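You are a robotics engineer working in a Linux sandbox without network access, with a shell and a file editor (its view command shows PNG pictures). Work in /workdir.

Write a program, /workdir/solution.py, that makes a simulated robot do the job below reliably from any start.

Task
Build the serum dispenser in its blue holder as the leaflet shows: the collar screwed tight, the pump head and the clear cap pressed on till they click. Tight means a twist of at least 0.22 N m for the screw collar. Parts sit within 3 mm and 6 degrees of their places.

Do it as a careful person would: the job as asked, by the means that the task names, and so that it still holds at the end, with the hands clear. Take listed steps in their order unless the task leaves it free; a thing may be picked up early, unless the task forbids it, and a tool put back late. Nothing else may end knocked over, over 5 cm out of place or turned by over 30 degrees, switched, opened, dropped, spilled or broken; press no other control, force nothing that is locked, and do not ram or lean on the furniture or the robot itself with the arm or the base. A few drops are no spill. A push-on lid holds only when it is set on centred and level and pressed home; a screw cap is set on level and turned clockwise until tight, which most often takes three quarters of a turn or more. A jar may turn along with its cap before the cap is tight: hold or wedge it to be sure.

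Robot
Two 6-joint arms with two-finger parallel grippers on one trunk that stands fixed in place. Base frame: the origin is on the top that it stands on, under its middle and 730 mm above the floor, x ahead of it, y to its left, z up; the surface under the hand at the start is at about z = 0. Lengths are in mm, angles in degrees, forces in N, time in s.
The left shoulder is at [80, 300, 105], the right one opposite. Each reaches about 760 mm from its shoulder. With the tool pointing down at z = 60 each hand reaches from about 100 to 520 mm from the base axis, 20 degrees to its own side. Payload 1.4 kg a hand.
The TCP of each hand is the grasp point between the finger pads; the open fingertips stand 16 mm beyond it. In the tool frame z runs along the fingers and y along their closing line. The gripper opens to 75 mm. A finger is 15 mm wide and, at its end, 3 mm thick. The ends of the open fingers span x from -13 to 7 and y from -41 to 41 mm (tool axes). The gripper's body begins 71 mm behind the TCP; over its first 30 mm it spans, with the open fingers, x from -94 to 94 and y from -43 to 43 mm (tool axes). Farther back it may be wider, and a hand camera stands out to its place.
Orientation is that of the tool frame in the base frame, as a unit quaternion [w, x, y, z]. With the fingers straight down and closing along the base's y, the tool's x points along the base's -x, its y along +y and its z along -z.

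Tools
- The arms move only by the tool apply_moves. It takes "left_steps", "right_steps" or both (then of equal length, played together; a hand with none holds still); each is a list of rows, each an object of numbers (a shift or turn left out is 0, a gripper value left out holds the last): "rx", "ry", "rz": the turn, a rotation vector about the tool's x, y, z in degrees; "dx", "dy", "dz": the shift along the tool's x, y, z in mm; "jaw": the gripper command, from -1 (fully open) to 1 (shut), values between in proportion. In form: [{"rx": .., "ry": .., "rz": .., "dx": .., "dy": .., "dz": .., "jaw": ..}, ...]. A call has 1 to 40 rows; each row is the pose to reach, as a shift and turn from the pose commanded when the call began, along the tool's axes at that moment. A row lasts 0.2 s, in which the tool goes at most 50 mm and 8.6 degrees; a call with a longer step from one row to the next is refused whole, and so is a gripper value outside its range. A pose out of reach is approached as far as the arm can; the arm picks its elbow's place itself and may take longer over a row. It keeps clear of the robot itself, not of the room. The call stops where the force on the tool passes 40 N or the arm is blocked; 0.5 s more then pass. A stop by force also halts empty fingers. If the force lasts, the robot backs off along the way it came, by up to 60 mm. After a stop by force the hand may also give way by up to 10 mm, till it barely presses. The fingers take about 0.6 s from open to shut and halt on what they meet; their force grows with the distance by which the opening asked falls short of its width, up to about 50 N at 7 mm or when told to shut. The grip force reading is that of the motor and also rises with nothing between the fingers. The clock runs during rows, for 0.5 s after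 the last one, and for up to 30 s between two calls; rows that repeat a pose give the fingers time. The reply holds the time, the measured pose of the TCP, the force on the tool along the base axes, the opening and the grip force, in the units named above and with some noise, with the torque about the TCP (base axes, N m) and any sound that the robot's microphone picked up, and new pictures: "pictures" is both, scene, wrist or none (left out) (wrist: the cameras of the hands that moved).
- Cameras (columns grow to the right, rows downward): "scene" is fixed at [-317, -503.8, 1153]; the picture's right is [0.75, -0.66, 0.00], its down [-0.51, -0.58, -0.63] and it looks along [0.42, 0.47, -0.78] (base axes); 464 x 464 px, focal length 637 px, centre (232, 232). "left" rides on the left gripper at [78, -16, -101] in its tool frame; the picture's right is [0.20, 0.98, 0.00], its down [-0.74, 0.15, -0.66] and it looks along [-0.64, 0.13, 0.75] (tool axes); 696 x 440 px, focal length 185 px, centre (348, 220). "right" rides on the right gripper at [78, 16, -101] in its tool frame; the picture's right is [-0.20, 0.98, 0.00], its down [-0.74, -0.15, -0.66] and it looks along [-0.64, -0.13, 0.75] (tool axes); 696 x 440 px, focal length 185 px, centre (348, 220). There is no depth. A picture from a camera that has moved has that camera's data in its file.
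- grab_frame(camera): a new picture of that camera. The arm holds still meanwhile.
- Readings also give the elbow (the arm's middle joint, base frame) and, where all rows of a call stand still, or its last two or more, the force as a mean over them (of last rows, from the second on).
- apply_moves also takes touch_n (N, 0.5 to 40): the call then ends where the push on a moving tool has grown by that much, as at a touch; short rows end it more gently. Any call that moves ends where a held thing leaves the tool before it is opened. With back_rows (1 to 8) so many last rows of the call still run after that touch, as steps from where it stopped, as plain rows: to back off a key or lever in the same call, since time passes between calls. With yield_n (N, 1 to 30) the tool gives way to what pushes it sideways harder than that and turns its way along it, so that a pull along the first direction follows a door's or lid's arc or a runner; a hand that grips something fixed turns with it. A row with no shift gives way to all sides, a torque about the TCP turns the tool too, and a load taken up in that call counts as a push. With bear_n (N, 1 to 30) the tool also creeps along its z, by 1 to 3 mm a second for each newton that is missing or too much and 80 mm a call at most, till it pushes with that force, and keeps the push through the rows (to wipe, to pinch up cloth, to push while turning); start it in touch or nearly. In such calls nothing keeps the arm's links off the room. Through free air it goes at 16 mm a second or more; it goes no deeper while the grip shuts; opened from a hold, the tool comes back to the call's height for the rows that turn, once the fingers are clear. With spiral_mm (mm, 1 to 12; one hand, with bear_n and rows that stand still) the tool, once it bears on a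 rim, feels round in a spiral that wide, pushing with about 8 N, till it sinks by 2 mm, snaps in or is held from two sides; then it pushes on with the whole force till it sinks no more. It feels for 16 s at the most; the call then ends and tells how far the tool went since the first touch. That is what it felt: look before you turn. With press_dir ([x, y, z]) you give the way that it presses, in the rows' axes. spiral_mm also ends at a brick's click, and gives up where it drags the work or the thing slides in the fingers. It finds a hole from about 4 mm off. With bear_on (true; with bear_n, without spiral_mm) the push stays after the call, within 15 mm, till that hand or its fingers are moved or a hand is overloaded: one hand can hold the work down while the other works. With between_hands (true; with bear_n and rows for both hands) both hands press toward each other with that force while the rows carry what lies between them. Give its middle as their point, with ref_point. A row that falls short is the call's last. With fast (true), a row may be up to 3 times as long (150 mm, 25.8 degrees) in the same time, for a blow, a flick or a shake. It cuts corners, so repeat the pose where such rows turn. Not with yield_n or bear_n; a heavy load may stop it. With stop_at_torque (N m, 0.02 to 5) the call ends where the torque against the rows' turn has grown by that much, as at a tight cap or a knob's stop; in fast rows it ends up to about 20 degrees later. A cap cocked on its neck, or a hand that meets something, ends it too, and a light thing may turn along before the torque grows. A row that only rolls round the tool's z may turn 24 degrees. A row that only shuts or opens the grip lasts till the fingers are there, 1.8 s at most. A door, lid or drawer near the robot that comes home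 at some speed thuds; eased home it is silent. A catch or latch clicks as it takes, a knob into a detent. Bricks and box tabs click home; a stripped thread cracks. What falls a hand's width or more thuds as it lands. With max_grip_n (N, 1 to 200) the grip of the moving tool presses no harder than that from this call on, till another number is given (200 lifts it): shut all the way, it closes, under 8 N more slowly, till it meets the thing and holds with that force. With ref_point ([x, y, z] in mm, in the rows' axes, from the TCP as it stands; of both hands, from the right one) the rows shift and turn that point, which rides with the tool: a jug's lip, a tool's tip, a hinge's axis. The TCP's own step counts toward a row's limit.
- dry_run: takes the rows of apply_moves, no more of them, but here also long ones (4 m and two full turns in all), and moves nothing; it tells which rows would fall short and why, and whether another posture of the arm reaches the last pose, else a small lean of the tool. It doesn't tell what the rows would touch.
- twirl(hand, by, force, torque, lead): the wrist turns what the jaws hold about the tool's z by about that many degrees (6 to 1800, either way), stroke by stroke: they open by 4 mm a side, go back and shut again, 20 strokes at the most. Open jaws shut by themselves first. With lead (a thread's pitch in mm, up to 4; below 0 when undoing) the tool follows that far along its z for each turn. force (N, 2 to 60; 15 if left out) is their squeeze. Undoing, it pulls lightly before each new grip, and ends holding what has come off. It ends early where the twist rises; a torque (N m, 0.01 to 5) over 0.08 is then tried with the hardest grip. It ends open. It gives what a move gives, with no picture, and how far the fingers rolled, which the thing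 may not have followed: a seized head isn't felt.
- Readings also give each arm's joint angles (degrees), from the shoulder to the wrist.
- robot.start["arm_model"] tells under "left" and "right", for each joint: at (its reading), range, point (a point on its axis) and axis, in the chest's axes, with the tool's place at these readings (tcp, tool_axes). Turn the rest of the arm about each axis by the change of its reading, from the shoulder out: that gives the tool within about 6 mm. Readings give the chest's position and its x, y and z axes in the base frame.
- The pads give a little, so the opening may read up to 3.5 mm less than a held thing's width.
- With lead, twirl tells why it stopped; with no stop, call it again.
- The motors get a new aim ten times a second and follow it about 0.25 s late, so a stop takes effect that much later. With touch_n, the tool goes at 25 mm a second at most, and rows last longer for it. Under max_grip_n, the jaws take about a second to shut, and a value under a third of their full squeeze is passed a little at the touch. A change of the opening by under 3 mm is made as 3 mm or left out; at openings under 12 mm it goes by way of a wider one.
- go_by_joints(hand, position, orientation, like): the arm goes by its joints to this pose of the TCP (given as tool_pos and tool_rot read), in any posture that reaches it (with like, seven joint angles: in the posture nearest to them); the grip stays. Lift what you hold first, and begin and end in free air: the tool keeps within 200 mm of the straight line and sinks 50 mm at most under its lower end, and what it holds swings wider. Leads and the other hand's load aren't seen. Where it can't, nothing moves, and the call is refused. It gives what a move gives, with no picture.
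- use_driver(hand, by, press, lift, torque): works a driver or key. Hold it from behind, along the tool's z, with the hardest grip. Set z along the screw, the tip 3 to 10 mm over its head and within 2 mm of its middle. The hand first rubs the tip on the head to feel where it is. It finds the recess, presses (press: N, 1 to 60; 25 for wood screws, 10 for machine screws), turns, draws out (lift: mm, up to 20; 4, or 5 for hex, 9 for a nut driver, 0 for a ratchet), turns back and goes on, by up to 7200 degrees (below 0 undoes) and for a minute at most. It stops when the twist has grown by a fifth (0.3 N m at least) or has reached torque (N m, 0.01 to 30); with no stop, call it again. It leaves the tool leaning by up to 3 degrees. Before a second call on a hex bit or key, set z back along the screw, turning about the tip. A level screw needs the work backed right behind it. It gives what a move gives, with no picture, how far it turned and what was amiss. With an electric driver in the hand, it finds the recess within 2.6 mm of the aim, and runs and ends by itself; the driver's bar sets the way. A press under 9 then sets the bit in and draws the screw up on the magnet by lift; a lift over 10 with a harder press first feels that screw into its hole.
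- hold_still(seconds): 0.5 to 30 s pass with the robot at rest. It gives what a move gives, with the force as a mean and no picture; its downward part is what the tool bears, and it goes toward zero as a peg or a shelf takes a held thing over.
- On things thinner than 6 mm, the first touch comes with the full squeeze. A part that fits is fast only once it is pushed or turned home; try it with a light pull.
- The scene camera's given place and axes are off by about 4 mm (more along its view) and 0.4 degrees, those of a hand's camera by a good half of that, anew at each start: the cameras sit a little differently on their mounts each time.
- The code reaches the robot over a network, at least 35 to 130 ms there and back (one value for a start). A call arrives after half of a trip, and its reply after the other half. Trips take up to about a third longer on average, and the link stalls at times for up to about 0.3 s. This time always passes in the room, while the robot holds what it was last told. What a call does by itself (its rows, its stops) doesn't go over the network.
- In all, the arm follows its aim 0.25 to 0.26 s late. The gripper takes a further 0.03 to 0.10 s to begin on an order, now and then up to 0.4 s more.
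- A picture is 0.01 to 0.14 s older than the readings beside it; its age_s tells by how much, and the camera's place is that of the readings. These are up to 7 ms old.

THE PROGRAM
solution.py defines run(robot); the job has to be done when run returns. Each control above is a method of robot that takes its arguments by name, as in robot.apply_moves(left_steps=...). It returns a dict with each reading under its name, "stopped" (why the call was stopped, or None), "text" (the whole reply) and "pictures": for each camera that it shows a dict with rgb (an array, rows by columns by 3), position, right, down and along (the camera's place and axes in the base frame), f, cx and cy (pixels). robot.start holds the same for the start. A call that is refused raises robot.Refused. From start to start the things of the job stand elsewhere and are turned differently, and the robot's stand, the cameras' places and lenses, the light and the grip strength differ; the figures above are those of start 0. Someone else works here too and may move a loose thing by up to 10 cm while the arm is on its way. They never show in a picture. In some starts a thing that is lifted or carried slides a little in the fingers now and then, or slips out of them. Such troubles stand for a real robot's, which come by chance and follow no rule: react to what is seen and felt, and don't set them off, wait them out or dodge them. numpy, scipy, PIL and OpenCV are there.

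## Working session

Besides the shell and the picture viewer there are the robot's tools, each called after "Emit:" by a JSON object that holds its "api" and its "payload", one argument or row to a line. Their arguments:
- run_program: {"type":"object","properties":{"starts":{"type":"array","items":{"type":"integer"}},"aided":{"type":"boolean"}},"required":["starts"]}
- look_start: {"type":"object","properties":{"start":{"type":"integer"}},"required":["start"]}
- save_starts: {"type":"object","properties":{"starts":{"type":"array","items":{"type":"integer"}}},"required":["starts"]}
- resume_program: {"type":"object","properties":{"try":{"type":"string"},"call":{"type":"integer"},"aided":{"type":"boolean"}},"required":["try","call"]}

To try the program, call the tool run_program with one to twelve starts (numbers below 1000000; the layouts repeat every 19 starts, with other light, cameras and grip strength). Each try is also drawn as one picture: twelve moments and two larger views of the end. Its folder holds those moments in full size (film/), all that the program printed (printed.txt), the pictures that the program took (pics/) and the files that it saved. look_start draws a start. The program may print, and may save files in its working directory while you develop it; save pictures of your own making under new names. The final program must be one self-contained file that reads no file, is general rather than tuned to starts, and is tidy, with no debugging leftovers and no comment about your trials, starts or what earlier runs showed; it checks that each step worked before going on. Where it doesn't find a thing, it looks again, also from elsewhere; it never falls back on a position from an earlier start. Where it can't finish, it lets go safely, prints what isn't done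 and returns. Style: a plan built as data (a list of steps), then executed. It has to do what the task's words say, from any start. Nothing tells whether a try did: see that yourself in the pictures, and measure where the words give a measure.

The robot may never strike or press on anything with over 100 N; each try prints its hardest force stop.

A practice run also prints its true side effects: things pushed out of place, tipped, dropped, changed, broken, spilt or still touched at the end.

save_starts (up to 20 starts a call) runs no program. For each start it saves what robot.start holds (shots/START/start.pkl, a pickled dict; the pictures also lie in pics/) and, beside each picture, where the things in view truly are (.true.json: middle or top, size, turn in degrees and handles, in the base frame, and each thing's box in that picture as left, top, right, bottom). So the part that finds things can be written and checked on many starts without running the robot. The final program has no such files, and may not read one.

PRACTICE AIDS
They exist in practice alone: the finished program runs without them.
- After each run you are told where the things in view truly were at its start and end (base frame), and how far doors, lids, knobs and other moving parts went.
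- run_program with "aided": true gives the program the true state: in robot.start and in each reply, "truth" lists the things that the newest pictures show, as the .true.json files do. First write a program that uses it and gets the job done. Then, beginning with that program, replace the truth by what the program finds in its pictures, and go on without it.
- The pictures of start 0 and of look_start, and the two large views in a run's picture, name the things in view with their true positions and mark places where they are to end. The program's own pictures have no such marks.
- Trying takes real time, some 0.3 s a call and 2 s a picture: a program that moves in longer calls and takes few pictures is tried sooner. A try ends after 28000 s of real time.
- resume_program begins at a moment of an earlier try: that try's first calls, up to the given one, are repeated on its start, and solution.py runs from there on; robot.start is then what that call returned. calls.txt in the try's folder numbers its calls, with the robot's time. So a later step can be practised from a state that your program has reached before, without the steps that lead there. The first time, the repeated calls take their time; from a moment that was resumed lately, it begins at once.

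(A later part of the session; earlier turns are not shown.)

Emit:
{"api": "run_program", "payload": {
  "starts": [0,1,2,3,4,5,6,7,8,9],
  "aided": true
}}

```text
start 0: the program ran to its end; ended at 89 s after 51 calls; force stops 0; side effects: none; picture: runs/009_start0/film.png
truly, at the start (base frame, mm): square outer case middle [242.0, 213.0, 41.0], turned -89.0 degrees; serum cartridge middle [118.0, 113.0, 44.0], turned 7.0 degrees; pump insert middle [361.0, 222.0, 23.0], turned 62.0 degrees; return spring middle [393.0, 171.0, 6.0], turned -150.0 degrees; screw collar middle [144.0, -23.0, 15.0], turned -16.0 degrees; pump head middle [175.0, 184.0, 13.0], turned 78.0 degrees; clear cap middle [277.0, -43.0, 21.0], turned 34.0 degrees; yellow hose plug middle [289.0, -185.0, 7.0], turned 180.0 degrees; black hose plug middle [243.0, -185.0, 7.0], turned 180.0 degrees; white hose plug middle [197.0, -185.0, 7.0], turned 180.0 degrees; pump stand middle [230.0, 290.0, 7.0], turned -90.0 degrees; red hose plug middle [151.0, -185.0, 7.0], turned 180.0 degrees; serum dispenser leaflet middle [523.0, 107.0, 133.0], turned -89.0 degrees; hose chart middle [547.0, -550.0, 114.0], turned -90.0 degrees
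truly, at the end (base frame, mm): square outer case middle [242.0, 213.0, 41.0], turned -89.0 degrees; serum cartridge middle [118.0, 113.0, 44.0], turned 7.0 degrees; pump insert middle [361.0, 222.0, 23.0], turned 62.0 degrees; return spring middle [393.0, 171.0, 6.0], turned -150.0 degrees; screw collar middle [144.0, -23.0, 15.0], turned -16.0 degrees; pump head middle [175.0, 184.0, 13.0], turned 78.0 degrees; clear cap middle [277.0, -43.0, 21.0], turned 34.0 degrees; pump stand middle [230.0, 290.0, 7.0], turned -90.0 degrees; yellow hose plug middle [289.0, -185.0, 7.0], turned 180.0 degrees; hose chart middle [547.0, -550.0, 114.0], turned -90.0 degrees; serum dispenser leaflet middle [523.0, 107.0, 133.0], turned -89.0 degrees
layout 0 [250. 100.   0.]
left -20 -120 0 [-0.03 -0.25 -0.01 -3.11  0.98 -1.43] None
left -40 -90 0 [-0.28 -0.02 -0.45 -0.44  2.31  1.16] None
skip left -90 0
left 0 0 0 [ 0.28  0.23  0.19 -1.88  0.11  0.75] None
left 40 0 0 [-0.16 -1.05  0.05 -0.6  -0.09 -1.86] None
left -40 90 0 [ 0.33  0.62 -0.33  2.1  -2.27 -0.73] None
left -20 120 0 [-0.08  0.26 -0.41 -1.83  2.14  0.16] None
right -20 -120 8 [ 0.44  0.14  0.59  0.68 -3.96  2.19] None
right -40 -90 0 [-0.6  -0.05 -0.67 -2.57  2.86  0.82] None
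right -90 0 0 [ 0.23 -0.53 -0.   -0.89  0.8  -0.31] None
right 0 0 8 [ 0.03  0.35 -0.07 -2.12 -1.01  1.93] None
right 40 0 0 [ 0.08 -0.3  -0.06  0.94 -1.18 -2.15] None
right -40 90 0 [-0.15  0.32 -0.15  3.34  0.91 -2.11] None
right -20 120 8 [-0.21 -0.06 -0.44 -1.3   0.33  3.33] None

start 1: the program ran to its end; ended at 93 s after 53 calls; force stops 0; side effects: none; picture: runs/009_start1/film.png
truly, at the start (base frame, mm): square outer case middle [388.0, 78.0, 41.0], turned 54.0 degrees; serum cartridge middle [410.0, -61.0, 44.0], turned 174.0 degrees; pump insert middle [114.0, 127.0, 23.0], turned -38.0 degrees; return spring middle [430.0, 8.0, 6.0], turned -123.0 degrees; screw collar middle [138.0, 22.0, 15.0], turned 52.0 degrees; pump head middle [206.0, 18.0, 13.0], turned 125.0 degrees; clear cap middle [156.0, -62.0, 21.0], turned -29.0 degrees; yellow hose plug middle [339.0, -285.0, 7.0], turned 180.0 degrees; black hose plug middle [293.0, -285.0, 7.0], turned 180.0 degrees; pump stand middle [280.0, 190.0, 7.0], turned -90.0 degrees; white hose plug middle [247.0, -285.0, 7.0], turned 180.0 degrees; red hose plug middle [201.0, -285.0, 7.0], turned 180.0 degrees; serum dispenser leaflet middle [572.0, -19.0, 133.0], turned -92.0 degrees
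truly, at the end (base frame, mm): square outer case middle [388.0, 78.0, 41.0], turned 54.0 degrees; serum cartridge middle [410.0, -61.0, 44.0], turned 174.0 degrees; pump insert middle [114.0, 127.0, 23.0], turned -38.0 degrees; return spring middle [430.0, 8.0, 6.0], turned -123.0 degrees; screw collar middle [138.0, 22.0, 15.0], turned 52.0 degrees; pump head middle [206.0, 18.0, 13.0], turned 125.0 degrees; clear cap middle [156.0, -62.0, 21.0], turned -29.0 degrees; white hose plug middle [247.0, -285.0, 7.0], turned 180.0 degrees; red hose plug middle [201.0, -285.0, 7.0], turned 180.0 degrees; black hose plug middle [293.0, -285.0, 7.0], turned 180.0 degrees; yellow hose plug middle [339.0, -285.0, 7.0], turned 180.0 degrees; pump stand middle [280.0, 190.0, 7.0], turned -90.0 degrees; hose chart middle [597.0, -650.0, 114.0], turned -90.0 degrees
layout 1 [300.   0.   0.]
left -20 -120 0 [ 0.39  0.59  0.42 -0.52  0.08  1.25] None
left -40 -90 0 [ 0.27 -0.28 -0.99  0.63  3.37 -2.92] None
left -90 0 0 [ 0.26 -0.19  0.04  0.23  1.12  2.66] None
left 0 0 0 [ 0.13  0.71 -0.39  0.1   1.63  0.79] None
left 40 0 0 [-0.45 -1.37  0.22 -2.31  0.14 -5.15] None
left -40 90 0 [ 0.45  0.73 -0.29  2.98 -0.34  2.07] None
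left -20 120 0 [ 0.02  0.35 -0.23 -0.28  0.83  0.9 ] None
right -20 -120 0 [-0.03  0.11  0.95 -2.13 -2.51  2.8 ] None
right -40 -90 0 [ 0.18 -0.28 -0.69 -1.23  2.11 -3.97] None
right -90 0 0 [ 0.16 -0.    0.12  0.34  0.24  1.21] None
right 0 0 0 [-0.16  0.61 -0.21  0.51  0.98  1.83] None
right 40 0 0 [-0.01 -1.1   0.04 -1.83  0.72 -4.4 ] None
right -40 90 0 [ 0.43  0.58 -0.15  2.49  0.04  0.77] None
right -20 120 0 [-0.26  0.08 -0.4   0.47  0.59  2.09] None

start 2: the program ran to its end; ended at 92 s after 53 calls; force stops 0; side effects: none; picture: runs/009_start2/film.png
truly, at the start (base frame, mm): square outer case middle [241.0, -112.0, 41.0], turned 166.0 degrees; serum cartridge middle [190.0, -7.0, 44.0], turned -76.0 degrees; pump insert middle [381.0, 175.0, 23.0], turned -82.0 degrees; return spring middle [303.0, -111.0, 6.0], turned -69.0 degrees; screw collar middle [398.0, -15.0, 15.0], turned 21.0 degrees; pump head middle [348.0, -140.0, 13.0], turned 169.0 degrees; clear cap middle [247.0, 119.0, 21.0], turned -89.0 degrees; yellow hose plug middle [339.0, -285.0, 7.0], turned 180.0 degrees; black hose plug middle [293.0, -285.0, 7.0], turned 180.0 degrees; pump stand middle [280.0, 190.0, 7.0], turned -90.0 degrees; white hose plug middle [247.0, -285.0, 7.0], turned 180.0 degrees; red hose plug middle [201.0, -285.0, 7.0], turned 180.0 degrees; serum dispenser leaflet middle [551.0, 76.0, 133.0], turned -94.0 degrees
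truly, at the end (base frame, mm): square outer case middle [241.0, -112.0, 41.0], turned 166.0 degrees; pump insert middle [381.0, 175.0, 23.0], turned -82.0 degrees; return spring middle [303.0, -111.0, 6.0], turned -69.0 degrees; screw collar middle [398.0, -15.0, 15.0], turned 21.0 degrees; pump head middle [348.0, -140.0, 13.0], turned 169.0 degrees; clear cap middle [247.0, 119.0, 21.0], turned -89.0 degrees; white hose plug middle [247.0, -285.0, 7.0], turned 180.0 degrees; black hose plug middle [293.0, -285.0, 7.0], turned 180.0 degrees; red hose plug middle [201.0, -285.0, 7.0], turned 180.0 degrees; yellow hose plug middle [339.0, -285.0, 7.0], turned 180.0 degrees; pump stand middle [280.0, 190.0, 7.0], turned -90.0 degrees; hose chart middle [597.0, -650.0, 114.0], turned -90.0 degrees; serum dispenser leaflet middle [551.0, 76.0, 133.0], turned -94.0 degrees
layout 2 [300.   0.   0.]
left -20 -120 0 [ 0.41  0.26  0.36  1.8  -2.6   0.37] None
left -40 -90 0 [ 0.24 -0.62 -1.06 -2.48  2.63 -1.56] None
left -90 0 0 [0.29 0.22 0.28 1.35 0.33 0.59] None
left 0 0 0 [ 0.59  0.52 -0.14 -2.22  0.03  2.19] None
left 40 0 0 [-0.76 -0.99 -0.14 -0.06  2.   -5.34] None
left -40 90 0 [0.38 0.59 0.4  0.72 0.27 0.66] None
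left -20 120 0 [-0.26  0.28 -0.64  0.46  0.32  2.6 ] None
right -20 -120 0 [ 0.35  0.06  1.24 -1.47 -4.77 -0.21] None
right -40 -90 0 [-0.03 -0.46 -1.11 -2.42  1.7  -1.58] None
right -90 0 0 [ 0.24 -0.13  0.28  0.28 -1.54  1.75] None
right 0 0 0 [ 0.1   0.71  0.09 -0.78 -0.11  1.28] None
right 40 0 0 [-0.24 -1.15 -0.29 -1.69  0.59 -3.08] None
right -40 90 0 [ 0.47  0.45  0.16  3.41 -0.38  0.09] None
right -20 120 0 [-0.19  0.17 -0.53 -0.41 -0.79  1.14] None

start 3: the program ran to its end; ended at 91 s after 53 calls; force stops 0; side effects: none; picture: runs/009_start3/film.png
truly, at the start (base frame, mm): square outer case middle [319.0, 289.0, 41.0], turned -23.0 degrees; serum cartridge middle [425.0, -31.0, 44.0], turned -170.0 degrees; pump insert middle [378.0, 174.0, 23.0], turned -101.0 degrees; screw collar middle [224.0, 266.0, 15.0], turned -8.0 degrees; pump head middle [247.0, 134.0, 13.0], turned 107.0 degrees; clear cap middle [397.0, -161.0, 21.0], turned -140.0 degrees; yellow hose plug middle [339.0, -285.0, 7.0], turned 180.0 degrees; black hose plug middle [293.0, -285.0, 7.0], turned 180.0 degrees; pump stand middle [280.0, 190.0, 7.0], turned -90.0 degrees; white hose plug middle [247.0, -285.0, 7.0], turned 180.0 degrees; red hose plug middle [201.0, -285.0, 7.0], turned 180.0 degrees; serum dispenser leaflet middle [578.0, -43.0, 133.0], turned -91.0 degrees
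truly, at the end (base frame, mm): square outer case middle [319.0, 289.0, 41.0], turned -23.0 degrees; serum cartridge middle [425.0, -31.0, 44.0], turned -170.0 degrees; pump insert middle [378.0, 174.0, 23.0], turned -101.0 degrees; screw collar middle [224.0, 266.0, 15.0], turned -8.0 degrees; clear cap middle [397.0, -161.0, 21.0], turned -140.0 degrees; white hose plug middle [247.0, -285.0, 7.0], turned 180.0 degrees; black hose plug middle [293.0, -285.0, 7.0], turned 180.0 degrees; red hose plug middle [201.0, -285.0, 7.0], turned 180.0 degrees; yellow hose plug middle [339.0, -285.0, 7.0], turned 180.0 degrees; pump stand middle [280.0, 190.0, 7.0], turned -90.0 degrees; hose chart middle [597.0, -650.0, 114.0], turned -90.0 degrees
layout 3 [300.   0.   0.]
left -20 -120 0 [ 0.34 -0.14  0.27 -0.74 -2.5   1.28] None
left -40 -90 0 [-0.06 -0.49 -0.8  -3.66  1.72 -1.16] None
left -90 0 0 [0.23 0.01 0.45 1.1  0.71 1.03] None
left 0 0 0 [-0.04  0.66 -0.5  -1.13  0.16  0.94] None
left 40 0 0 [ 0.12 -1.14 -0.13 -0.03 -0.05 -3.57] None
left -40 90 0 [ 0.32  0.57 -0.    2.82  0.49 -0.88] None
left -20 120 0 [-0.38  0.31 -0.64 -1.25  0.78  2.41] None
right -20 -120 0 [-0.13 -0.02  0.83 -0.64 -2.76  1.6 ] None
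right -40 -90 0 [-0.27 -0.39 -1.06 -2.34  3.42 -2.26] None
right -90 0 0 [ 0.54 -0.23  0.19 -1.34 -0.29  2.79] None
right 0 0 0 [ 0.08  0.71  0.1   0.21 -0.09  0.87] None
right 40 0 0 [-0.44 -1.41 -0.08 -1.02  1.24 -3.8 ] None
right -40 90 0 [ 0.77  0.59 -0.1   3.35 -0.5   0.6 ] None
right -20 120 0 [-0.19  0.17 -0.51 -0.44 -0.64  2.48] None

start 4: the program ran to its end; ended at 89 s after 53 calls; force stops 0; side effects: none; picture: runs/009_start4/film.png
truly, at the start (base frame, mm): square outer case middle [144.0, 125.0, 41.0], turned 175.0 degrees; serum cartridge middle [179.0, -66.0, 44.0], turned 44.0 degrees; pump insert middle [205.0, 153.0, 23.0], turned 52.0 degrees; return spring middle [366.0, -188.0, 6.0], turned -172.0 degrees; screw collar middle [304.0, 188.0, 15.0], turned 122.0 degrees; pump head middle [83.0, 30.0, 13.0], turned 59.0 degrees; clear cap middle [247.0, -104.0, 21.0], turned -164.0 degrees; yellow hose plug middle [289.0, -235.0, 7.0], turned 180.0 degrees; black hose plug middle [243.0, -235.0, 7.0], turned 180.0 degrees; white hose plug middle [197.0, -235.0, 7.0], turned 180.0 degrees; pump stand middle [230.0, 240.0, 7.0], turned -90.0 degrees; serum dispenser leaflet middle [530.0, 128.0, 133.0], turned -90.0 degrees; hose chart middle [547.0, -600.0, 114.0], turned -90.0 degrees
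truly, at the end (base frame, mm): square outer case middle [144.0, 125.0, 41.0], turned 175.0 degrees; serum cartridge middle [179.0, -66.0, 44.0], turned 44.0 degrees; pump insert middle [205.0, 153.0, 23.0], turned 52.0 degrees; return spring middle [366.0, -188.0, 6.0], turned -172.0 degrees; screw collar middle [304.0, 188.0, 15.0], turned 122.0 degrees; pump head middle [83.0, 30.0, 13.0], turned 59.0 degrees; clear cap middle [247.0, -104.0, 21.0], turned -164.0 degrees; black hose plug middle [243.0, -235.0, 7.0], turned 180.0 degrees; yellow hose plug middle [289.0, -235.0, 7.0], turned 180.0 degrees; pump stand middle [230.0, 240.0, 7.0], turned -90.0 degrees; hose chart middle [547.0, -600.0, 114.0], turned -90.0 degrees; serum dispenser leaflet middle [530.0, 128.0, 133.0], turned -90.0 degrees
layout 4 [250.  50.   0.]
left -20 -120 0 [ 0.19 -0.34  0.15 -0.82  1.18  1.07] None
left -40 -90 0 [-0.53 -0.33 -0.93 -2.24  2.21 -1.58] None
left -90 0 0 [ 0.82 -0.28  0.17 -0.64 -0.91  1.24] None
left 0 0 0 [-0.37  0.5  -0.19  0.02  1.22 -0.3 ] None
left 40 0 0 [ 0.03 -0.94 -0.06 -2.35  0.14 -1.32] None
left -40 90 0 [ 0.47  0.75 -0.25  4.67 -2.92  0.07] None
left -20 120 0 [-0.39  0.05 -0.51 -2.45  0.91  1.26] None
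right -20 -120 0 [ 0.4  -0.    0.8  -4.22 -2.9   1.33] None
right -40 -90 0 [ 0.07 -0.48 -0.85 -1.64  2.48 -0.76] None
right -90 0 0 [ 0.05 -0.26  0.3   0.03  1.01  0.28] None
right 0 0 0 [ 0.68  0.83 -0.02 -0.69 -0.42  3.18] None
right 40 0 0 [-0.52 -0.77  0.35 -1.52  0.55 -6.14] None
right -40 90 0 [-0.13  0.29 -0.03  1.96 -1.11  0.  ] None
right -20 120 0 [-0.29  0.33 -0.74 -0.7   1.41  3.22] None

start 5: the program ran to its end; ended at 95 s after 53 calls; force stops 0; side effects: none; picture: runs/009_start5/film.png
truly, at the start (base frame, mm): square outer case middle [315.0, 245.0, 41.0], turned -132.0 degrees; serum cartridge middle [212.0, -85.0, 44.0], turned -160.0 degrees; pump insert middle [127.0, -20.0, 23.0], turned -95.0 degrees; return spring middle [338.0, -132.0, 6.0], turned -29.0 degrees; screw collar middle [201.0, 93.0, 15.0], turned -9.0 degrees; pump head middle [55.0, 56.0, 13.0], turned -110.0 degrees; clear cap middle [349.0, 101.0, 21.0], turned -36.0 degrees; yellow hose plug middle [289.0, -285.0, 7.0], turned 180.0 degrees; black hose plug middle [243.0, -285.0, 7.0], turned 180.0 degrees; white hose plug middle [197.0, -285.0, 7.0], turned 180.0 degrees; serum dispenser leaflet middle [511.0, 4.0, 133.0], turned -88.0 degrees; red hose plug middle [151.0, -285.0, 7.0], turned 180.0 degrees
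truly, at the end (base frame, mm): square outer case middle [315.0, 245.0, 41.0], turned -132.0 degrees; serum cartridge middle [212.0, -85.0, 44.0], turned -160.0 degrees; pump insert middle [127.0, -20.0, 23.0], turned -95.0 degrees; return spring middle [338.0, -132.0, 6.0], turned -29.0 degrees; screw collar middle [201.0, 93.0, 15.0], turned -9.0 degrees; pump head middle [55.0, 56.0, 13.0], turned -110.0 degrees; clear cap middle [349.0, 101.0, 21.0], turned -36.0 degrees; black hose plug middle [243.0, -285.0, 7.0], turned 180.0 degrees; yellow hose plug middle [289.0, -285.0, 7.0], turned 180.0 degrees; white hose plug middle [197.0, -285.0, 7.0], turned 180.0 degrees; red hose plug middle [151.0, -285.0, 7.0], turned 180.0 degrees; pump stand middle [230.0, 190.0, 7.0], turned -90.0 degrees; hose chart middle [547.0, -650.0, 114.0], turned -90.0 degrees
layout 5 [250.   0.   0.]
left -20 -120 0 [ 0.5  -0.17  0.43 -1.3  -3.15  0.78] None
left -40 -90 0 [-0.45 -0.63 -0.83 -2.87  3.57 -1.54] None
left -90 0 0 [ 0.57 -0.23  0.22 -0.05 -1.01  1.85] None
left 0 0 0 [-0.06  0.82 -0.17 -1.17  0.92  0.78] None
left 40 0 0 [-0.24 -1.65 -0.05 -1.86  0.69 -4.88] None
left -40 90 0 [ 0.98  0.79 -0.13  4.19 -2.65  2.66] None
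left -20 120 0 [-0.3   0.24 -0.73 -2.45  1.01  1.44] None
right -20 -120 0 [ 0.31  0.12  0.48 -0.41 -0.29  1.45] None
right -40 -90 0 [-0.27 -0.49 -0.89 -1.27  2.67 -2.14] None
right -90 0 0 [ 0.54 -0.29 -0.04 -0.83  0.29  2.41] None
right 0 0 0 [ 0.13  0.87 -0.08 -0.73  0.8   1.41] None
right 40 0 0 [-0.58 -1.12 -0.09 -1.06  1.36 -4.24] None
right -40 90 0 [ 0.41  0.54  0.02  2.58 -2.13  1.22] None
right -20 120 0 [-0.42  0.23 -0.44 -1.72  1.78  1.18] None

start 6: the program ran to its end; ended at 90 s after 53 calls; force stops 0; side effects: none; picture: runs/009_start6/film.png
truly, at the start (base frame, mm): square outer case middle [348.0, -3.0, 41.0], turned 68.0 degrees; serum cartridge middle [73.0, 152.0, 44.0], turned -86.0 degrees; pump insert middle [97.0, 35.0, 23.0], turned -124.0 degrees; return spring middle [260.0, -50.0, 6.0], turned 67.0 degrees; screw collar middle [199.0, -46.0, 15.0], turned 129.0 degrees; pump head middle [302.0, -95.0, 13.0], turned -4.0 degrees; clear cap middle [198.0, 133.0, 21.0], turned -86.0 degrees; yellow hose plug middle [289.0, -235.0, 7.0], turned 180.0 degrees; black hose plug middle [243.0, -235.0, 7.0], turned 180.0 degrees; white hose plug middle [197.0, -235.0, 7.0], turned 180.0 degrees; red hose plug middle [151.0, -235.0, 7.0], turned 180.0 degrees; pump stand middle [230.0, 240.0, 7.0], turned -90.0 degrees; serum dispenser leaflet middle [513.0, 64.0, 133.0], turned -96.0 degrees; hose chart middle [547.0, -600.0, 114.0], turned -90.0 degrees
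truly, at the end (base frame, mm): square outer case middle [348.0, -3.0, 41.0], turned 68.0 degrees; serum cartridge middle [73.0, 152.0, 44.0], turned -86.0 degrees; pump insert middle [97.0, 35.0, 23.0], turned -124.0 degrees; return spring middle [260.0, -50.0, 6.0], turned 67.0 degrees; screw collar middle [199.0, -46.0, 15.0], turned 129.0 degrees; pump head middle [302.0, -95.0, 13.0], turned -4.0 degrees; clear cap middle [198.0, 133.0, 21.0], turned -86.0 degrees; black hose plug middle [243.0, -235.0, 7.0], turned 180.0 degrees; yellow hose plug middle [289.0, -235.0, 7.0], turned 180.0 degrees; pump stand middle [230.0, 240.0, 7.0], turned -90.0 degrees; red hose plug middle [151.0, -235.0, 7.0], turned 180.0 degrees; hose chart middle [547.0, -600.0, 114.0], turned -90.0 degrees; serum dispenser leaflet middle [513.0, 64.0, 133.0], turned -96.0 degrees
layout 6 [250.  50.   0.]
left -20 -120 0 [ 0.36 -0.18  0.44  0.26 -0.16  0.65] None
left -40 -90 0 [-0.61 -0.33 -0.71  0.63  4.53 -1.06] None
left -90 0 0 [ 0.49 -0.1   0.2   0.14 -1.18  1.78] None
left 0 0 0 [ 0.24  0.1  -0.   -1.97  0.5   0.1 ] None
left 40 0 0 [-0.47 -0.69  0.11  0.87  1.26 -3.79] None
left -40 90 0 [ 0.5   0.35 -0.36  1.33 -1.24  2.52] None
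left -20 120 0 [-0.03  0.1  -0.56 -2.09  0.9   0.08] None
right -20 -120 0 [ 0.07  0.26  0.61 -2.39 -4.65 -1.46] None
right -40 -90 0 [ 0.18 -0.22 -0.42 -2.03  2.96 -1.28] None
right -90 0 0 [ 0.08 -0.2   0.06  1.5   0.3   2.05] None
right 0 0 0 [ 0.1   0.63 -0.15 -0.44  0.36  1.39] None
right 40 0 0 [-0.05 -0.82 -0.29 -1.    0.67 -3.76] None
right -40 90 0 [-0.03  0.42 -0.01  0.93 -0.29 -0.02] None
right -20 120 0 [-0.42  0.32 -0.45 -1.51  0.86  2.56] None

start 7: the program ran to its end; ended at 90 s after 53 calls; force stops 0; side effects: none; picture: runs/009_start7/film.png
truly, at the start (base frame, mm): square outer case middle [355.0, 355.0, 41.0], turned -46.0 degrees; serum cartridge middle [164.0, 143.0, 44.0], turned 137.0 degrees; pump insert middle [240.0, -10.0, 23.0], turned -77.0 degrees; return spring middle [399.0, 25.0, 6.0], turned 28.0 degrees; screw collar middle [254.0, -84.0, 15.0], turned 179.0 degrees; pump head middle [379.0, -98.0, 13.0], turned 90.0 degrees; clear cap middle [148.0, -106.0, 21.0], turned -32.0 degrees; yellow hose plug middle [339.0, -185.0, 7.0], turned 180.0 degrees; black hose plug middle [293.0, -185.0, 7.0], turned 180.0 degrees; pump stand middle [280.0, 290.0, 7.0], turned -90.0 degrees; white hose plug middle [247.0, -185.0, 7.0], turned 180.0 degrees; serum dispenser leaflet middle [537.0, 126.0, 133.0], turned -90.0 degrees; red hose plug middle [201.0, -185.0, 7.0], turned 180.0 degrees; hose chart middle [597.0, -550.0, 114.0], turned -90.0 degrees
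truly, at the end (base frame, mm): square outer case middle [355.0, 355.0, 41.0], turned -46.0 degrees; serum cartridge middle [164.0, 143.0, 44.0], turned 137.0 degrees; pump insert middle [240.0, -10.0, 23.0], turned -77.0 degrees; return spring middle [399.0, 25.0, 6.0], turned 28.0 degrees; screw collar middle [254.0, -84.0, 15.0], turned 179.0 degrees; pump head middle [379.0, -98.0, 13.0], turned 90.0 degrees; clear cap middle [148.0, -106.0, 21.0], turned -32.0 degrees; pump stand middle [280.0, 290.0, 7.0], turned -90.0 degrees; white hose plug middle [247.0, -185.0, 7.0], turned 180.0 degrees; black hose plug middle [293.0, -185.0, 7.0], turned 180.0 degrees; red hose plug middle [201.0, -185.0, 7.0], turned 180.0 degrees; yellow hose plug middle [339.0, -185.0, 7.0], turned 180.0 degrees; hose chart middle [597.0, -550.0, 114.0], turned -90.0 degrees; serum dispenser leaflet middle [537.0, 126.0, 133.0], turned -90.0 degrees
layout 7 [300. 100.   0.]
left -20 -120 0 [ 0.29 -0.06 -0.06 -0.87  0.61  0.38] None
left -40 -90 0 [-0.6  -0.27 -0.83  0.3   4.01 -0.1 ] None
left -90 0 0 [ 0.6  -0.24  0.7  -0.99 -0.07  2.24] None
left 0 0 0 [ 0.26  0.31 -0.42 -1.    1.36 -1.08] None
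left 40 0 0 [-0.57 -0.53  0.07 -1.74  0.42 -1.79] None
left -40 90 0 [ 0.42  0.33  0.04  2.79 -2.74  3.37] None
left -20 120 0 [ 0.09  0.24 -0.95 -1.88  1.79  0.68] None
right -20 -120 8 [ 0.34  0.17  0.45 -0.12 -2.36  2.53] None
right -40 -90 8 [-0.48 -0.44 -0.4   0.58  1.48 -0.23] None
right -90 0 0 [ 0.5  -0.45  0.37 -1.18  2.06 -1.36] None
right 0 0 8 [ 0.05  0.63 -0.58 -0.22  0.96  2.99] None
right 40 0 8 [-0.05 -1.31 -0.32 -2.98  1.4  -6.  ] None
right -40 90 8 [ 0.82  1.03 -0.01  4.05 -0.68  2.31] None
right -20 120 8 [-0.12 -0.08 -0.72 -0.9   0.56  1.44] None

start 8: the program ran to its end; ended at 92 s after 53 calls; force stops 0; side effects: none; picture: runs/009_start8/film.png
truly, at the start (base frame, mm): square outer case middle [371.0, 305.0, 41.0], turned -96.0 degrees; serum cartridge middle [102.0, 172.0, 44.0], turned -171.0 degrees; pump insert middle [280.0, 190.0, 23.0], turned -126.0 degrees; return spring middle [385.0, 222.0, 6.0], turned 3.0 degrees; screw collar middle [241.0, -107.0, 15.0], turned 168.0 degrees; pump head middle [360.0, -48.0, 13.0], turned 99.0 degrees; clear cap middle [123.0, 12.0, 21.0], turned -11.0 degrees; yellow hose plug middle [339.0, -185.0, 7.0], turned 180.0 degrees; black hose plug middle [293.0, -185.0, 7.0], turned 180.0 degrees; pump stand middle [280.0, 290.0, 7.0], turned -90.0 degrees; white hose plug middle [247.0, -185.0, 7.0], turned 180.0 degrees; red hose plug middle [201.0, -185.0, 7.0], turned 180.0 degrees; serum dispenser leaflet middle [534.0, 49.0, 133.0], turned -94.0 degrees; hose chart middle [597.0, -550.0, 114.0], turned -90.0 degrees
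truly, at the end (base frame, mm): square outer case middle [371.0, 305.0, 41.0], turned -96.0 degrees; serum cartridge middle [102.0, 172.0, 44.0], turned -171.0 degrees; pump insert middle [280.0, 190.0, 23.0], turned -126.0 degrees; return spring middle [385.0, 222.0, 6.0], turned 3.0 degrees; screw collar middle [241.0, -107.0, 15.0], turned 168.0 degrees; pump head middle [360.0, -48.0, 13.0], turned 99.0 degrees; clear cap middle [123.0, 12.0, 21.0], turned -11.0 degrees; pump stand middle [280.0, 290.0, 7.0], turned -90.0 degrees; white hose plug middle [247.0, -185.0, 7.0], turned 180.0 degrees; black hose plug middle [293.0, -185.0, 7.0], turned 180.0 degrees; red hose plug middle [201.0, -185.0, 7.0], turned 180.0 degrees; yellow hose plug middle [339.0, -185.0, 7.0], turned 180.0 degrees; hose chart middle [597.0, -550.0, 114.0], turned -90.0 degrees
layout 8 [300. 100.   0.]
left -20 -120 0 [ 0.09 -0.5  -0.3  -1.06  0.22 -0.9 ] None
left -40 -90 0 [-0.85 -0.16 -0.11 -1.55  3.71  0.04] None
left -90 0 0 [ 0.38 -0.37  0.16  0.13  0.35  2.81] None
left 0 0 0 [-0.01  0.64 -0.41 -1.63 -0.33  0.15] None
left 40 0 0 [ 0.01 -1.22  0.15 -2.02  0.02 -5.29] None
left -40 90 0 [ 0.39  0.48 -0.13  5.09 -1.08  1.49] None
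left -20 120 0 [-0.11  0.48 -0.71 -0.58 -0.7   2.25] None
right -20 -120 8 [-0.06  0.17  0.91 -0.32 -5.58  1.04] None
right -40 -90 8 [-0.16 -0.23 -0.35 -0.57  0.67  0.73] None
right -90 0 0 [ 0.22 -0.24 -0.16 -0.24  0.7  -1.81] None
right 0 0 8 [ 0.    0.41 -0.03 -0.78  1.36  3.5 ] None
right 40 0 8 [-0.26 -0.72 -0.38 -3.84  1.8  -4.64] None
right -40 90 8 [ 0.73  0.64 -0.12  3.34 -2.25  3.83] None
right -20 120 8 [-0.1  -0.32 -0.33 -0.34  0.05 -0.01] None

start 9: the program ran to its end; ended at 90 s after 53 calls; force stops 0; side effects: none; picture: runs/009_start9/film.png
truly, at the start (base frame, mm): square outer case middle [310.0, -29.0, 41.0], turned 176.0 degrees; serum cartridge middle [333.0, 166.0, 44.0], turned -136.0 degrees; pump insert middle [179.0, 164.0, 23.0], turned 74.0 degrees; return spring middle [73.0, -139.0, 6.0], turned -57.0 degrees; screw collar middle [202.0, -80.0, 15.0], turned 35.0 degrees; pump head middle [275.0, -89.0, 13.0], turned 148.0 degrees; clear cap middle [167.0, 7.0, 21.0], turned -4.0 degrees; yellow hose plug middle [289.0, -235.0, 7.0], turned 180.0 degrees; black hose plug middle [243.0, -235.0, 7.0], turned 180.0 degrees; white hose plug middle [197.0, -235.0, 7.0], turned 180.0 degrees; red hose plug middle [151.0, -235.0, 7.0], turned 180.0 degrees; pump stand middle [230.0, 240.0, 7.0], turned -90.0 degrees; serum dispenser leaflet middle [509.0, 0.0, 133.0], turned -85.0 degrees; hose chart middle [547.0, -600.0, 114.0], turned -90.0 degrees
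truly, at the end (base frame, mm): square outer case middle [310.0, -29.0, 41.0], turned 176.0 degrees; serum cartridge middle [333.0, 166.0, 44.0], turned -136.0 degrees; return spring middle [73.0, -139.0, 6.0], turned -57.0 degrees; screw collar middle [202.0, -80.0, 15.0], turned 35.0 degrees; pump head middle [275.0, -89.0, 13.0], turned 148.0 degrees; clear cap middle [167.0, 7.0, 21.0], turned -4.0 degrees; black hose plug middle [243.0, -235.0, 7.0], turned 180.0 degrees; pump stand middle [230.0, 240.0, 7.0], turned -90.0 degrees; yellow hose plug middle [289.0, -235.0, 7.0], turned 180.0 degrees; white hose plug middle [197.0, -235.0, 7.0], turned 180.0 degrees; red hose plug middle [151.0, -235.0, 7.0], turned 180.0 degrees; hose chart middle [547.0, -600.0, 114.0], turned -90.0 degrees
layout 9 [250.  50.   0.]
left -20 -120 0 [ 0.08  0.06  0.34 -2.01 -2.9   1.59] None
left -40 -90 0 [-0.46  0.03 -0.59 -1.84  3.09 -1.28] None
left -90 0 0 [0.38 0.09 0.27 1.36 1.08 1.04] None
left 0 0 0 [ 0.09  0.15 -0.22 -1.95  1.57  0.1 ] None
left 40 0 0 [-0.41 -1.01 -0.09 -1.04  0.81 -4.04] None
left -40 90 0 [ 0.52  0.68 -0.41  1.79 -1.66  1.86] None
left -20 120 0 [ 0.13  0.19 -0.32 -0.74  1.21  0.95] None
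right -20 -120 0 [ 0.02  0.01  0.57  0.01 -3.04 -0.28] None
right -40 -90 0 [-0.06 -0.27 -0.94 -2.15  1.87 -1.97] None
right -90 0 0 [ 0.45 -0.09  0.59  0.38  1.61  1.75] None
right 0 0 0 [ 0.09  0.38 -0.39 -0.56  1.75  0.51] None
right 40 0 0 [-0.08 -0.66 -0.32 -1.94 -0.34 -1.24] None
right -40 90 0 [-0.04  0.52  0.06  3.26 -1.32 -1.74] None
right -20 120 0 [-0.21  0.58 -0.68 -1.38  0.7   3.26] None
```

```bash
cd /workdir; ls; ls dev src runs; cat src/a_core.py
```

```text
dev
pics
runs
shots
solution.py
src
start0
dev:
__pycache__
base.py
carve.py
ex.py
fitk.py
fitk2.py
g1.py
g2.py
g3.py
g4.py
gauge.py
geo.py
hook.py
hs.py
kin.py
lay.py
m0.png
m1.png
mask_left.png
mask_right.png
models.py
mont.py
obj1.pkl
obj2.pkl
obj3.pkl
occ.npy
reach.py
sfm.py
sfm2.py
sfm_005.pkl
sfm_geo.pkl
sfm_geo2.pkl
sfm_geo3.pkl
sfm_geo4_0.pkl
sfm_geo4_1.pkl
show.py
v.png
v2.png

runs:
002_start1
003_start0
004_start0
005_start0
006_start0
006_start1
007_start0
008_start0
009_start0
009_start1
009_start2
009_start3
009_start4
009_start5
009_start6
009_start7
009_start8
009_start9

src:
a_core.py
"""Builds the serum dispenser in its blue holder, part by part as the leaflet shows.

The arms' readings are off by degrees, so each arm first calibrates itself on the
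holder and the parts. Every part is then found, gripped, measured in the fingers,
lined up over the stack by the hand camera, put in, and checked where it sits.
Lengths are in mm, angles in degrees, forces in N. Poses are 4 x 4 matrices.
"""
from dataclasses import dataclass

import cv2
import numpy as np
from scipy import ndimage
from scipy.spatial.transform import Rotation

UP = np.array([0.0, 0.0, 1.0])
inv = np.linalg.inv


class Failed(Exception):
    """A step, or one attempt at it, did not work."""


# ------------------------------------------------------------------ poses

def frame(axes, at):
    axes, at = np.asarray(axes, float), np.asarray(at, float)
    pose = np.zeros(np.broadcast_shapes(axes.shape[:-2], at.shape[:-1]) + (4, 4))
    pose[..., :3, :3], pose[..., :3, 3], pose[..., 3, 3] = axes, at, 1
    return pose


def turn(vector):
    vector = np.asarray(vector, float)
    matrices = Rotation.from_rotvec(vector.reshape(-1, 3), degrees=True).as_matrix()
    return matrices.reshape(vector.shape + (3,))


def turn_of(axes):
    vectors = Rotation.from_matrix(axes.reshape(-1, 3, 3)).as_rotvec(degrees=True)
    return vectors.reshape(axes.shape[:-1])


def twist(vector):
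    """The pose made of a rotation vector and a shift."""
    vector = np.asarray(vector, float)
    return frame(turn(vector[..., :3]), vector[..., 3:])


def twist_of(pose):
    return np.concatenate([turn_of(pose[..., :3, :3]), pose[..., :3, 3]], -1)


def shift(x=0.0, y=0.0, z=0.0):
    return frame(np.eye(3), np.stack(np.broadcast_arrays(x, y, z), -1))


def upright(at, yaw=0.0):
    return frame(turn(np.multiply.outer(yaw, UP)), at)


def hand_pose(at, yaw, pitch):
    """Fingers down, camera looking toward yaw, fingers leaning that way by pitch."""
    lean = frame(turn(np.multiply.outer(180.0 - np.asarray(pitch), [0, 1, 0])), np.zeros(3))
    return upright(at, yaw) @ lean


def carry(pose, points):
    return points @ np.swapaxes(pose[..., :3, :3], -1, -2) + pose[..., None, :3, 3]


def unit(vectors):
    return vectors / np.maximum(np.linalg.norm(vectors, axis=-1, keepdims=True), 1e-9)


def bearing(vector):
    return np.degrees(np.arctan2(vector[..., 1], vector[..., 0]))


def wrap(angle, period=360.0):
    return (angle + period / 2) % period - period / 2


def tilt_of(pose):
    return float(np.degrees(np.arccos(np.clip(pose[2, 2], -1, 1))))


def grid(*axes):
    return np.stack(np.meshgrid(*axes, indexing="ij"), -1).reshape(-1, len(axes))


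# ------------------------------------------------------------------ arms

JAW_SPAN = 75.0
ROWS_PER_CALL = 40
LINK_MASSES = np.array([1.3, 1.0, 0.8, 0.9])
CARRIED_BY_JOINT = np.array([1, 2, 3, 5])[None] >= np.arange(6)[:, None]

# How an arm may differ from its readings: usual value and spread of each kind of error.
OFFSETS, BASE, MOUNT, SAG, PLAY = slice(0, 6), slice(6, 12), slice(12, 18), slice(18, 24), 24
USUAL_ERRORS = np.r_[np.zeros(18), 0, 0.045, 0.1, 0.18, 0.9, 0, 0.13]
ERROR_SPREAD = np.r_[[2.0] * 6, 0.8, 0.8, 0.01, 8, 8, 3, [0.25] * 3, [2.5] * 3,
                     0.01, 0.02, 0.04, 0.08, 0.3, 0.01, 0.04]


class Arm:
    """One arm: its kinematics, its calibration and its moves to true poses."""

    def __init__(self, robot, side):
        self.robot, self.side = robot, side
        start = robot.start
        model = start["arm_model"][side]
        chest = frame(np.transpose(start["chest axes"]), start["chest position"])
        self.joints = [i for i, axis in enumerate(model["axis"]) if any(axis)]
        self.zero = np.array(model["at"])[self.joints]
        self.limits = np.array(model["range"])[self.joints]
        self.pivots = carry(chest, np.array(model["point"])[self.joints])
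        self.axes = unit(np.array(model["axis"])[self.joints] @ chest[:3, :3].T)
        self.tool_at_zero = chest @ frame(turn(turn_of(np.transpose(model["tool_axes"]))), model["tcp"])
        self.foot = self.pivots[0] * [1, 1, 0]
        self.errors = USUAL_ERRORS.copy()
        self.q, self.slack, self.opening = self.zero, 0.0, JAW_SPAN
        self.take(start)
        self.lens = inv(self.read) @ lens_pose(start["pictures"][side])

    def chain(self, q):
        """The tool's pose and the joints' pivots and axes at joint angles q."""
        link = frame(np.eye(3), np.zeros(q.shape[:-1] + (3,)))
        pivots, axes = [], []
        for j, (pivot, axis) in enumerate(zip(self.pivots, self.axes)):
            pivots.append(link[..., :3, :3] @ pivot + link[..., :3, 3])
            axes.append(link[..., :3, :3] @ axis)
            spin = turn((q[..., j, None] - self.zero[j]) * axis)
            link = link @ frame(spin, pivot - spin @ pivot)
        return link @ self.tool_at_zero, np.stack(pivots, -2), np.stack(axes, -2)

    def true_chain(self, q, slack=0.0, errors=None):
        """As chain, with joint offsets, sag, gear play and the base's error put in."""
        errors = self.errors if errors is None else errors
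        tool, pivots, axes = self.chain(q)
        middles = np.stack([pivots[..., 1:3, :].mean(-2), pivots[..., 2:4, :].mean(-2),
                            pivots[..., 4, :], tool[..., :3, 3] - 90 * tool[..., :3, 2]], -2)
        levers = np.cross(middles[..., None, :, :] - pivots[..., None, :], -UP * 9.81e-3)
        torques = ((levers * axes[..., None, :]).sum(-1) * LINK_MASSES * CARRIED_BY_JOINT).sum(-1)
        bent = q + errors[OFFSETS] + errors[SAG] * torques
        bent[..., 0] -= errors[PLAY] * slack
        tool, pivots, axes = self.chain(bent)
        return shift(*self.foot) @ twist(errors[BASE]) @ shift(*-self.foot) @ tool, pivots, axes

    def solve(self, poses, seed=None, chain=None):
        """Joint angles for the poses, and how far inside the joints' limits they lie."""
        chain = chain or self.true_chain
        if seed is None:
            seed = np.broadcast_to([0.0, 15, 95, 55, 90, 0], poses.shape[:-2] + (6,)).copy()
            swing = bearing(poses[..., :3, 3] - self.foot) - bearing(self.tool_at_zero[:3, 3] - self.foot)
            seed[..., 0] = self.zero[0] + swing * self.axes[0, 2]
        q = np.array(seed, float)
        for _ in range(30):
            tool, pivots, axes = chain(q)
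            spin = np.radians(turn_of(poses[..., :3, :3] @ np.swapaxes(tool[..., :3, :3], -1, -2)))
            miss = np.concatenate([poses[..., :3, 3] - tool[..., :3, 3], 200 * spin], -1)
            if np.abs(miss).max() < 0.02:
                break
            rates = np.concatenate([np.cross(axes, tool[..., None, :3, 3] - pivots), 200 * axes], -1)
            normal = rates @ np.swapaxes(rates, -1, -2) + 30 * np.eye(6)
            step = np.degrees(np.linalg.solve(normal, rates @ miss[..., None]))[..., 0]
            q = q + step / np.maximum(1, np.abs(step).max(-1, keepdims=True) / 20)
        room = np.minimum(q - self.limits[:, 0], self.limits[:, 1] - q)
        room[..., 2] = np.minimum(room[..., 2], q[..., 2] - 20)
        return q, np.where(np.abs(miss).max(-1) < 0.5, room.min(-1), -90.0)

    def take(self, reply):
        """Takes in the readings of a reply."""
        self.reply = reply
        w, x, y, z = reply[self.side + "_tool_rot"]
        self.read = frame(Rotation.from_quat([x, y, z, w]).as_matrix(), reply[self.side + "_tool_pos"])
        q = self.solve(self.read, np.array(reply[self.side + "_joint angles"])[self.joints], self.chain)[0]
        self.slack = float(np.clip(self.slack + (q[0] - self.q[0]) / USUAL_ERRORS[PLAY], -1, 1))
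        self.q = q
        self.width = reply[self.side + "_gripper_width"]
        self.force = np.array(reply[self.side + "_contact_force"])
        return reply

    @property
    def pose(self):
        return self.true_chain(self.q, self.slack)[0]

    @property
    def mount(self):
        return self.lens @ twist(self.errors[MOUNT])

    def play(self, steps, **options):
        """Plays poses given relative to the present command, as rows."""
        jaw = float(np.clip(1 - 2 * self.opening / JAW_SPAN, -1, 1))
        rows = [dict(zip(("rx", "ry", "rz", "dx", "dy", "dz"), map(float, row)), jaw=jaw)
                for row in twist_of(np.asarray(steps))]
        return self.take(self.robot.apply_moves(**{self.side + "_steps": rows}, **options))

    def path(self, goal, speed, start=None):
        """Eased poses to the goal, swinging round the arm's foot and keeping the hand's lean."""
        start = self.pose if start is None else start
        ends = []
        for pose in (start, goal):
            reach = pose[:3, 3] - self.foot
            yaw = bearing(pose[:3, 1]) - 90
            lean = turn(-yaw * UP) @ pose[:3, :3]
            ends.append((np.array([np.hypot(*reach[:2]), bearing(reach), reach[2],
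                                   wrap(yaw - bearing(reach))]), lean))
        (first, lean), (last, last_lean) = ends
        change, bend = last - first, turn_of(lean.T @ last_lean)
        length = np.linalg.norm([change[0], np.radians(change[1]) * max(first[0], last[0]), change[2]])
        angle = max(abs(change[1] + change[3]), abs(change[3])) + np.linalg.norm(bend)
        count = int(np.ceil(1.5 * max(length / speed, angle / 7.0, 0.1)))
        share = np.arange(1, count + 1) / count
        share = (share ** 2 * (3 - 2 * share))[:, None]
        radius, swing, height, yaw = (first + share * change).T
        at = self.foot + np.c_[radius * np.cos(np.radians(swing)), radius * np.sin(np.radians(swing)), height]
        return upright(at, swing + yaw) @ frame(lean @ turn(share * bend), np.zeros(3))

    def move(self, goal, speed=35.0, **options):
        """Moves to a true pose; speed is in mm a row."""
        reads = self.chain(self.solve(self.path(goal, speed))[0])[0]
        reads = np.concatenate([reads, reads[-1:]])
        origin = self.read
        for first in range(0, len(reads), ROWS_PER_CALL):
            part = reads[first:first + ROWS_PER_CALL]
            if self.play(inv(origin) @ part, **options)["stopped"]:
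                break
            origin = part[-1]
        return self.reply["stopped"]

    def settle(self, goal, within=0.6, tries=8):
        """Nudges the soft arm until it rests at the goal."""
        for _ in range(tries):
            miss = twist_of(inv(self.pose) @ goal)
            if np.linalg.norm(miss[3:]) < within and np.linalg.norm(miss[:3]) < 0.8:
                break
            self.play([twist(miss * min(0.9, 20 / np.linalg.norm(miss[3:]), 6 / np.linalg.norm(miss[:3])))])

    def set_jaw(self, opening, force=200, rows=4):
        self.opening = opening
        self.play([np.eye(4)] * rows, max_grip_n=force)

    def look(self):
        return View(self, self.robot.grab_frame(camera=self.side)["pictures"][self.side])


def lens_pose(picture):
    axes = np.c_[picture["right"], picture["down"], picture["along"]]
    return frame(turn(turn_of(axes)), picture["position"])
```

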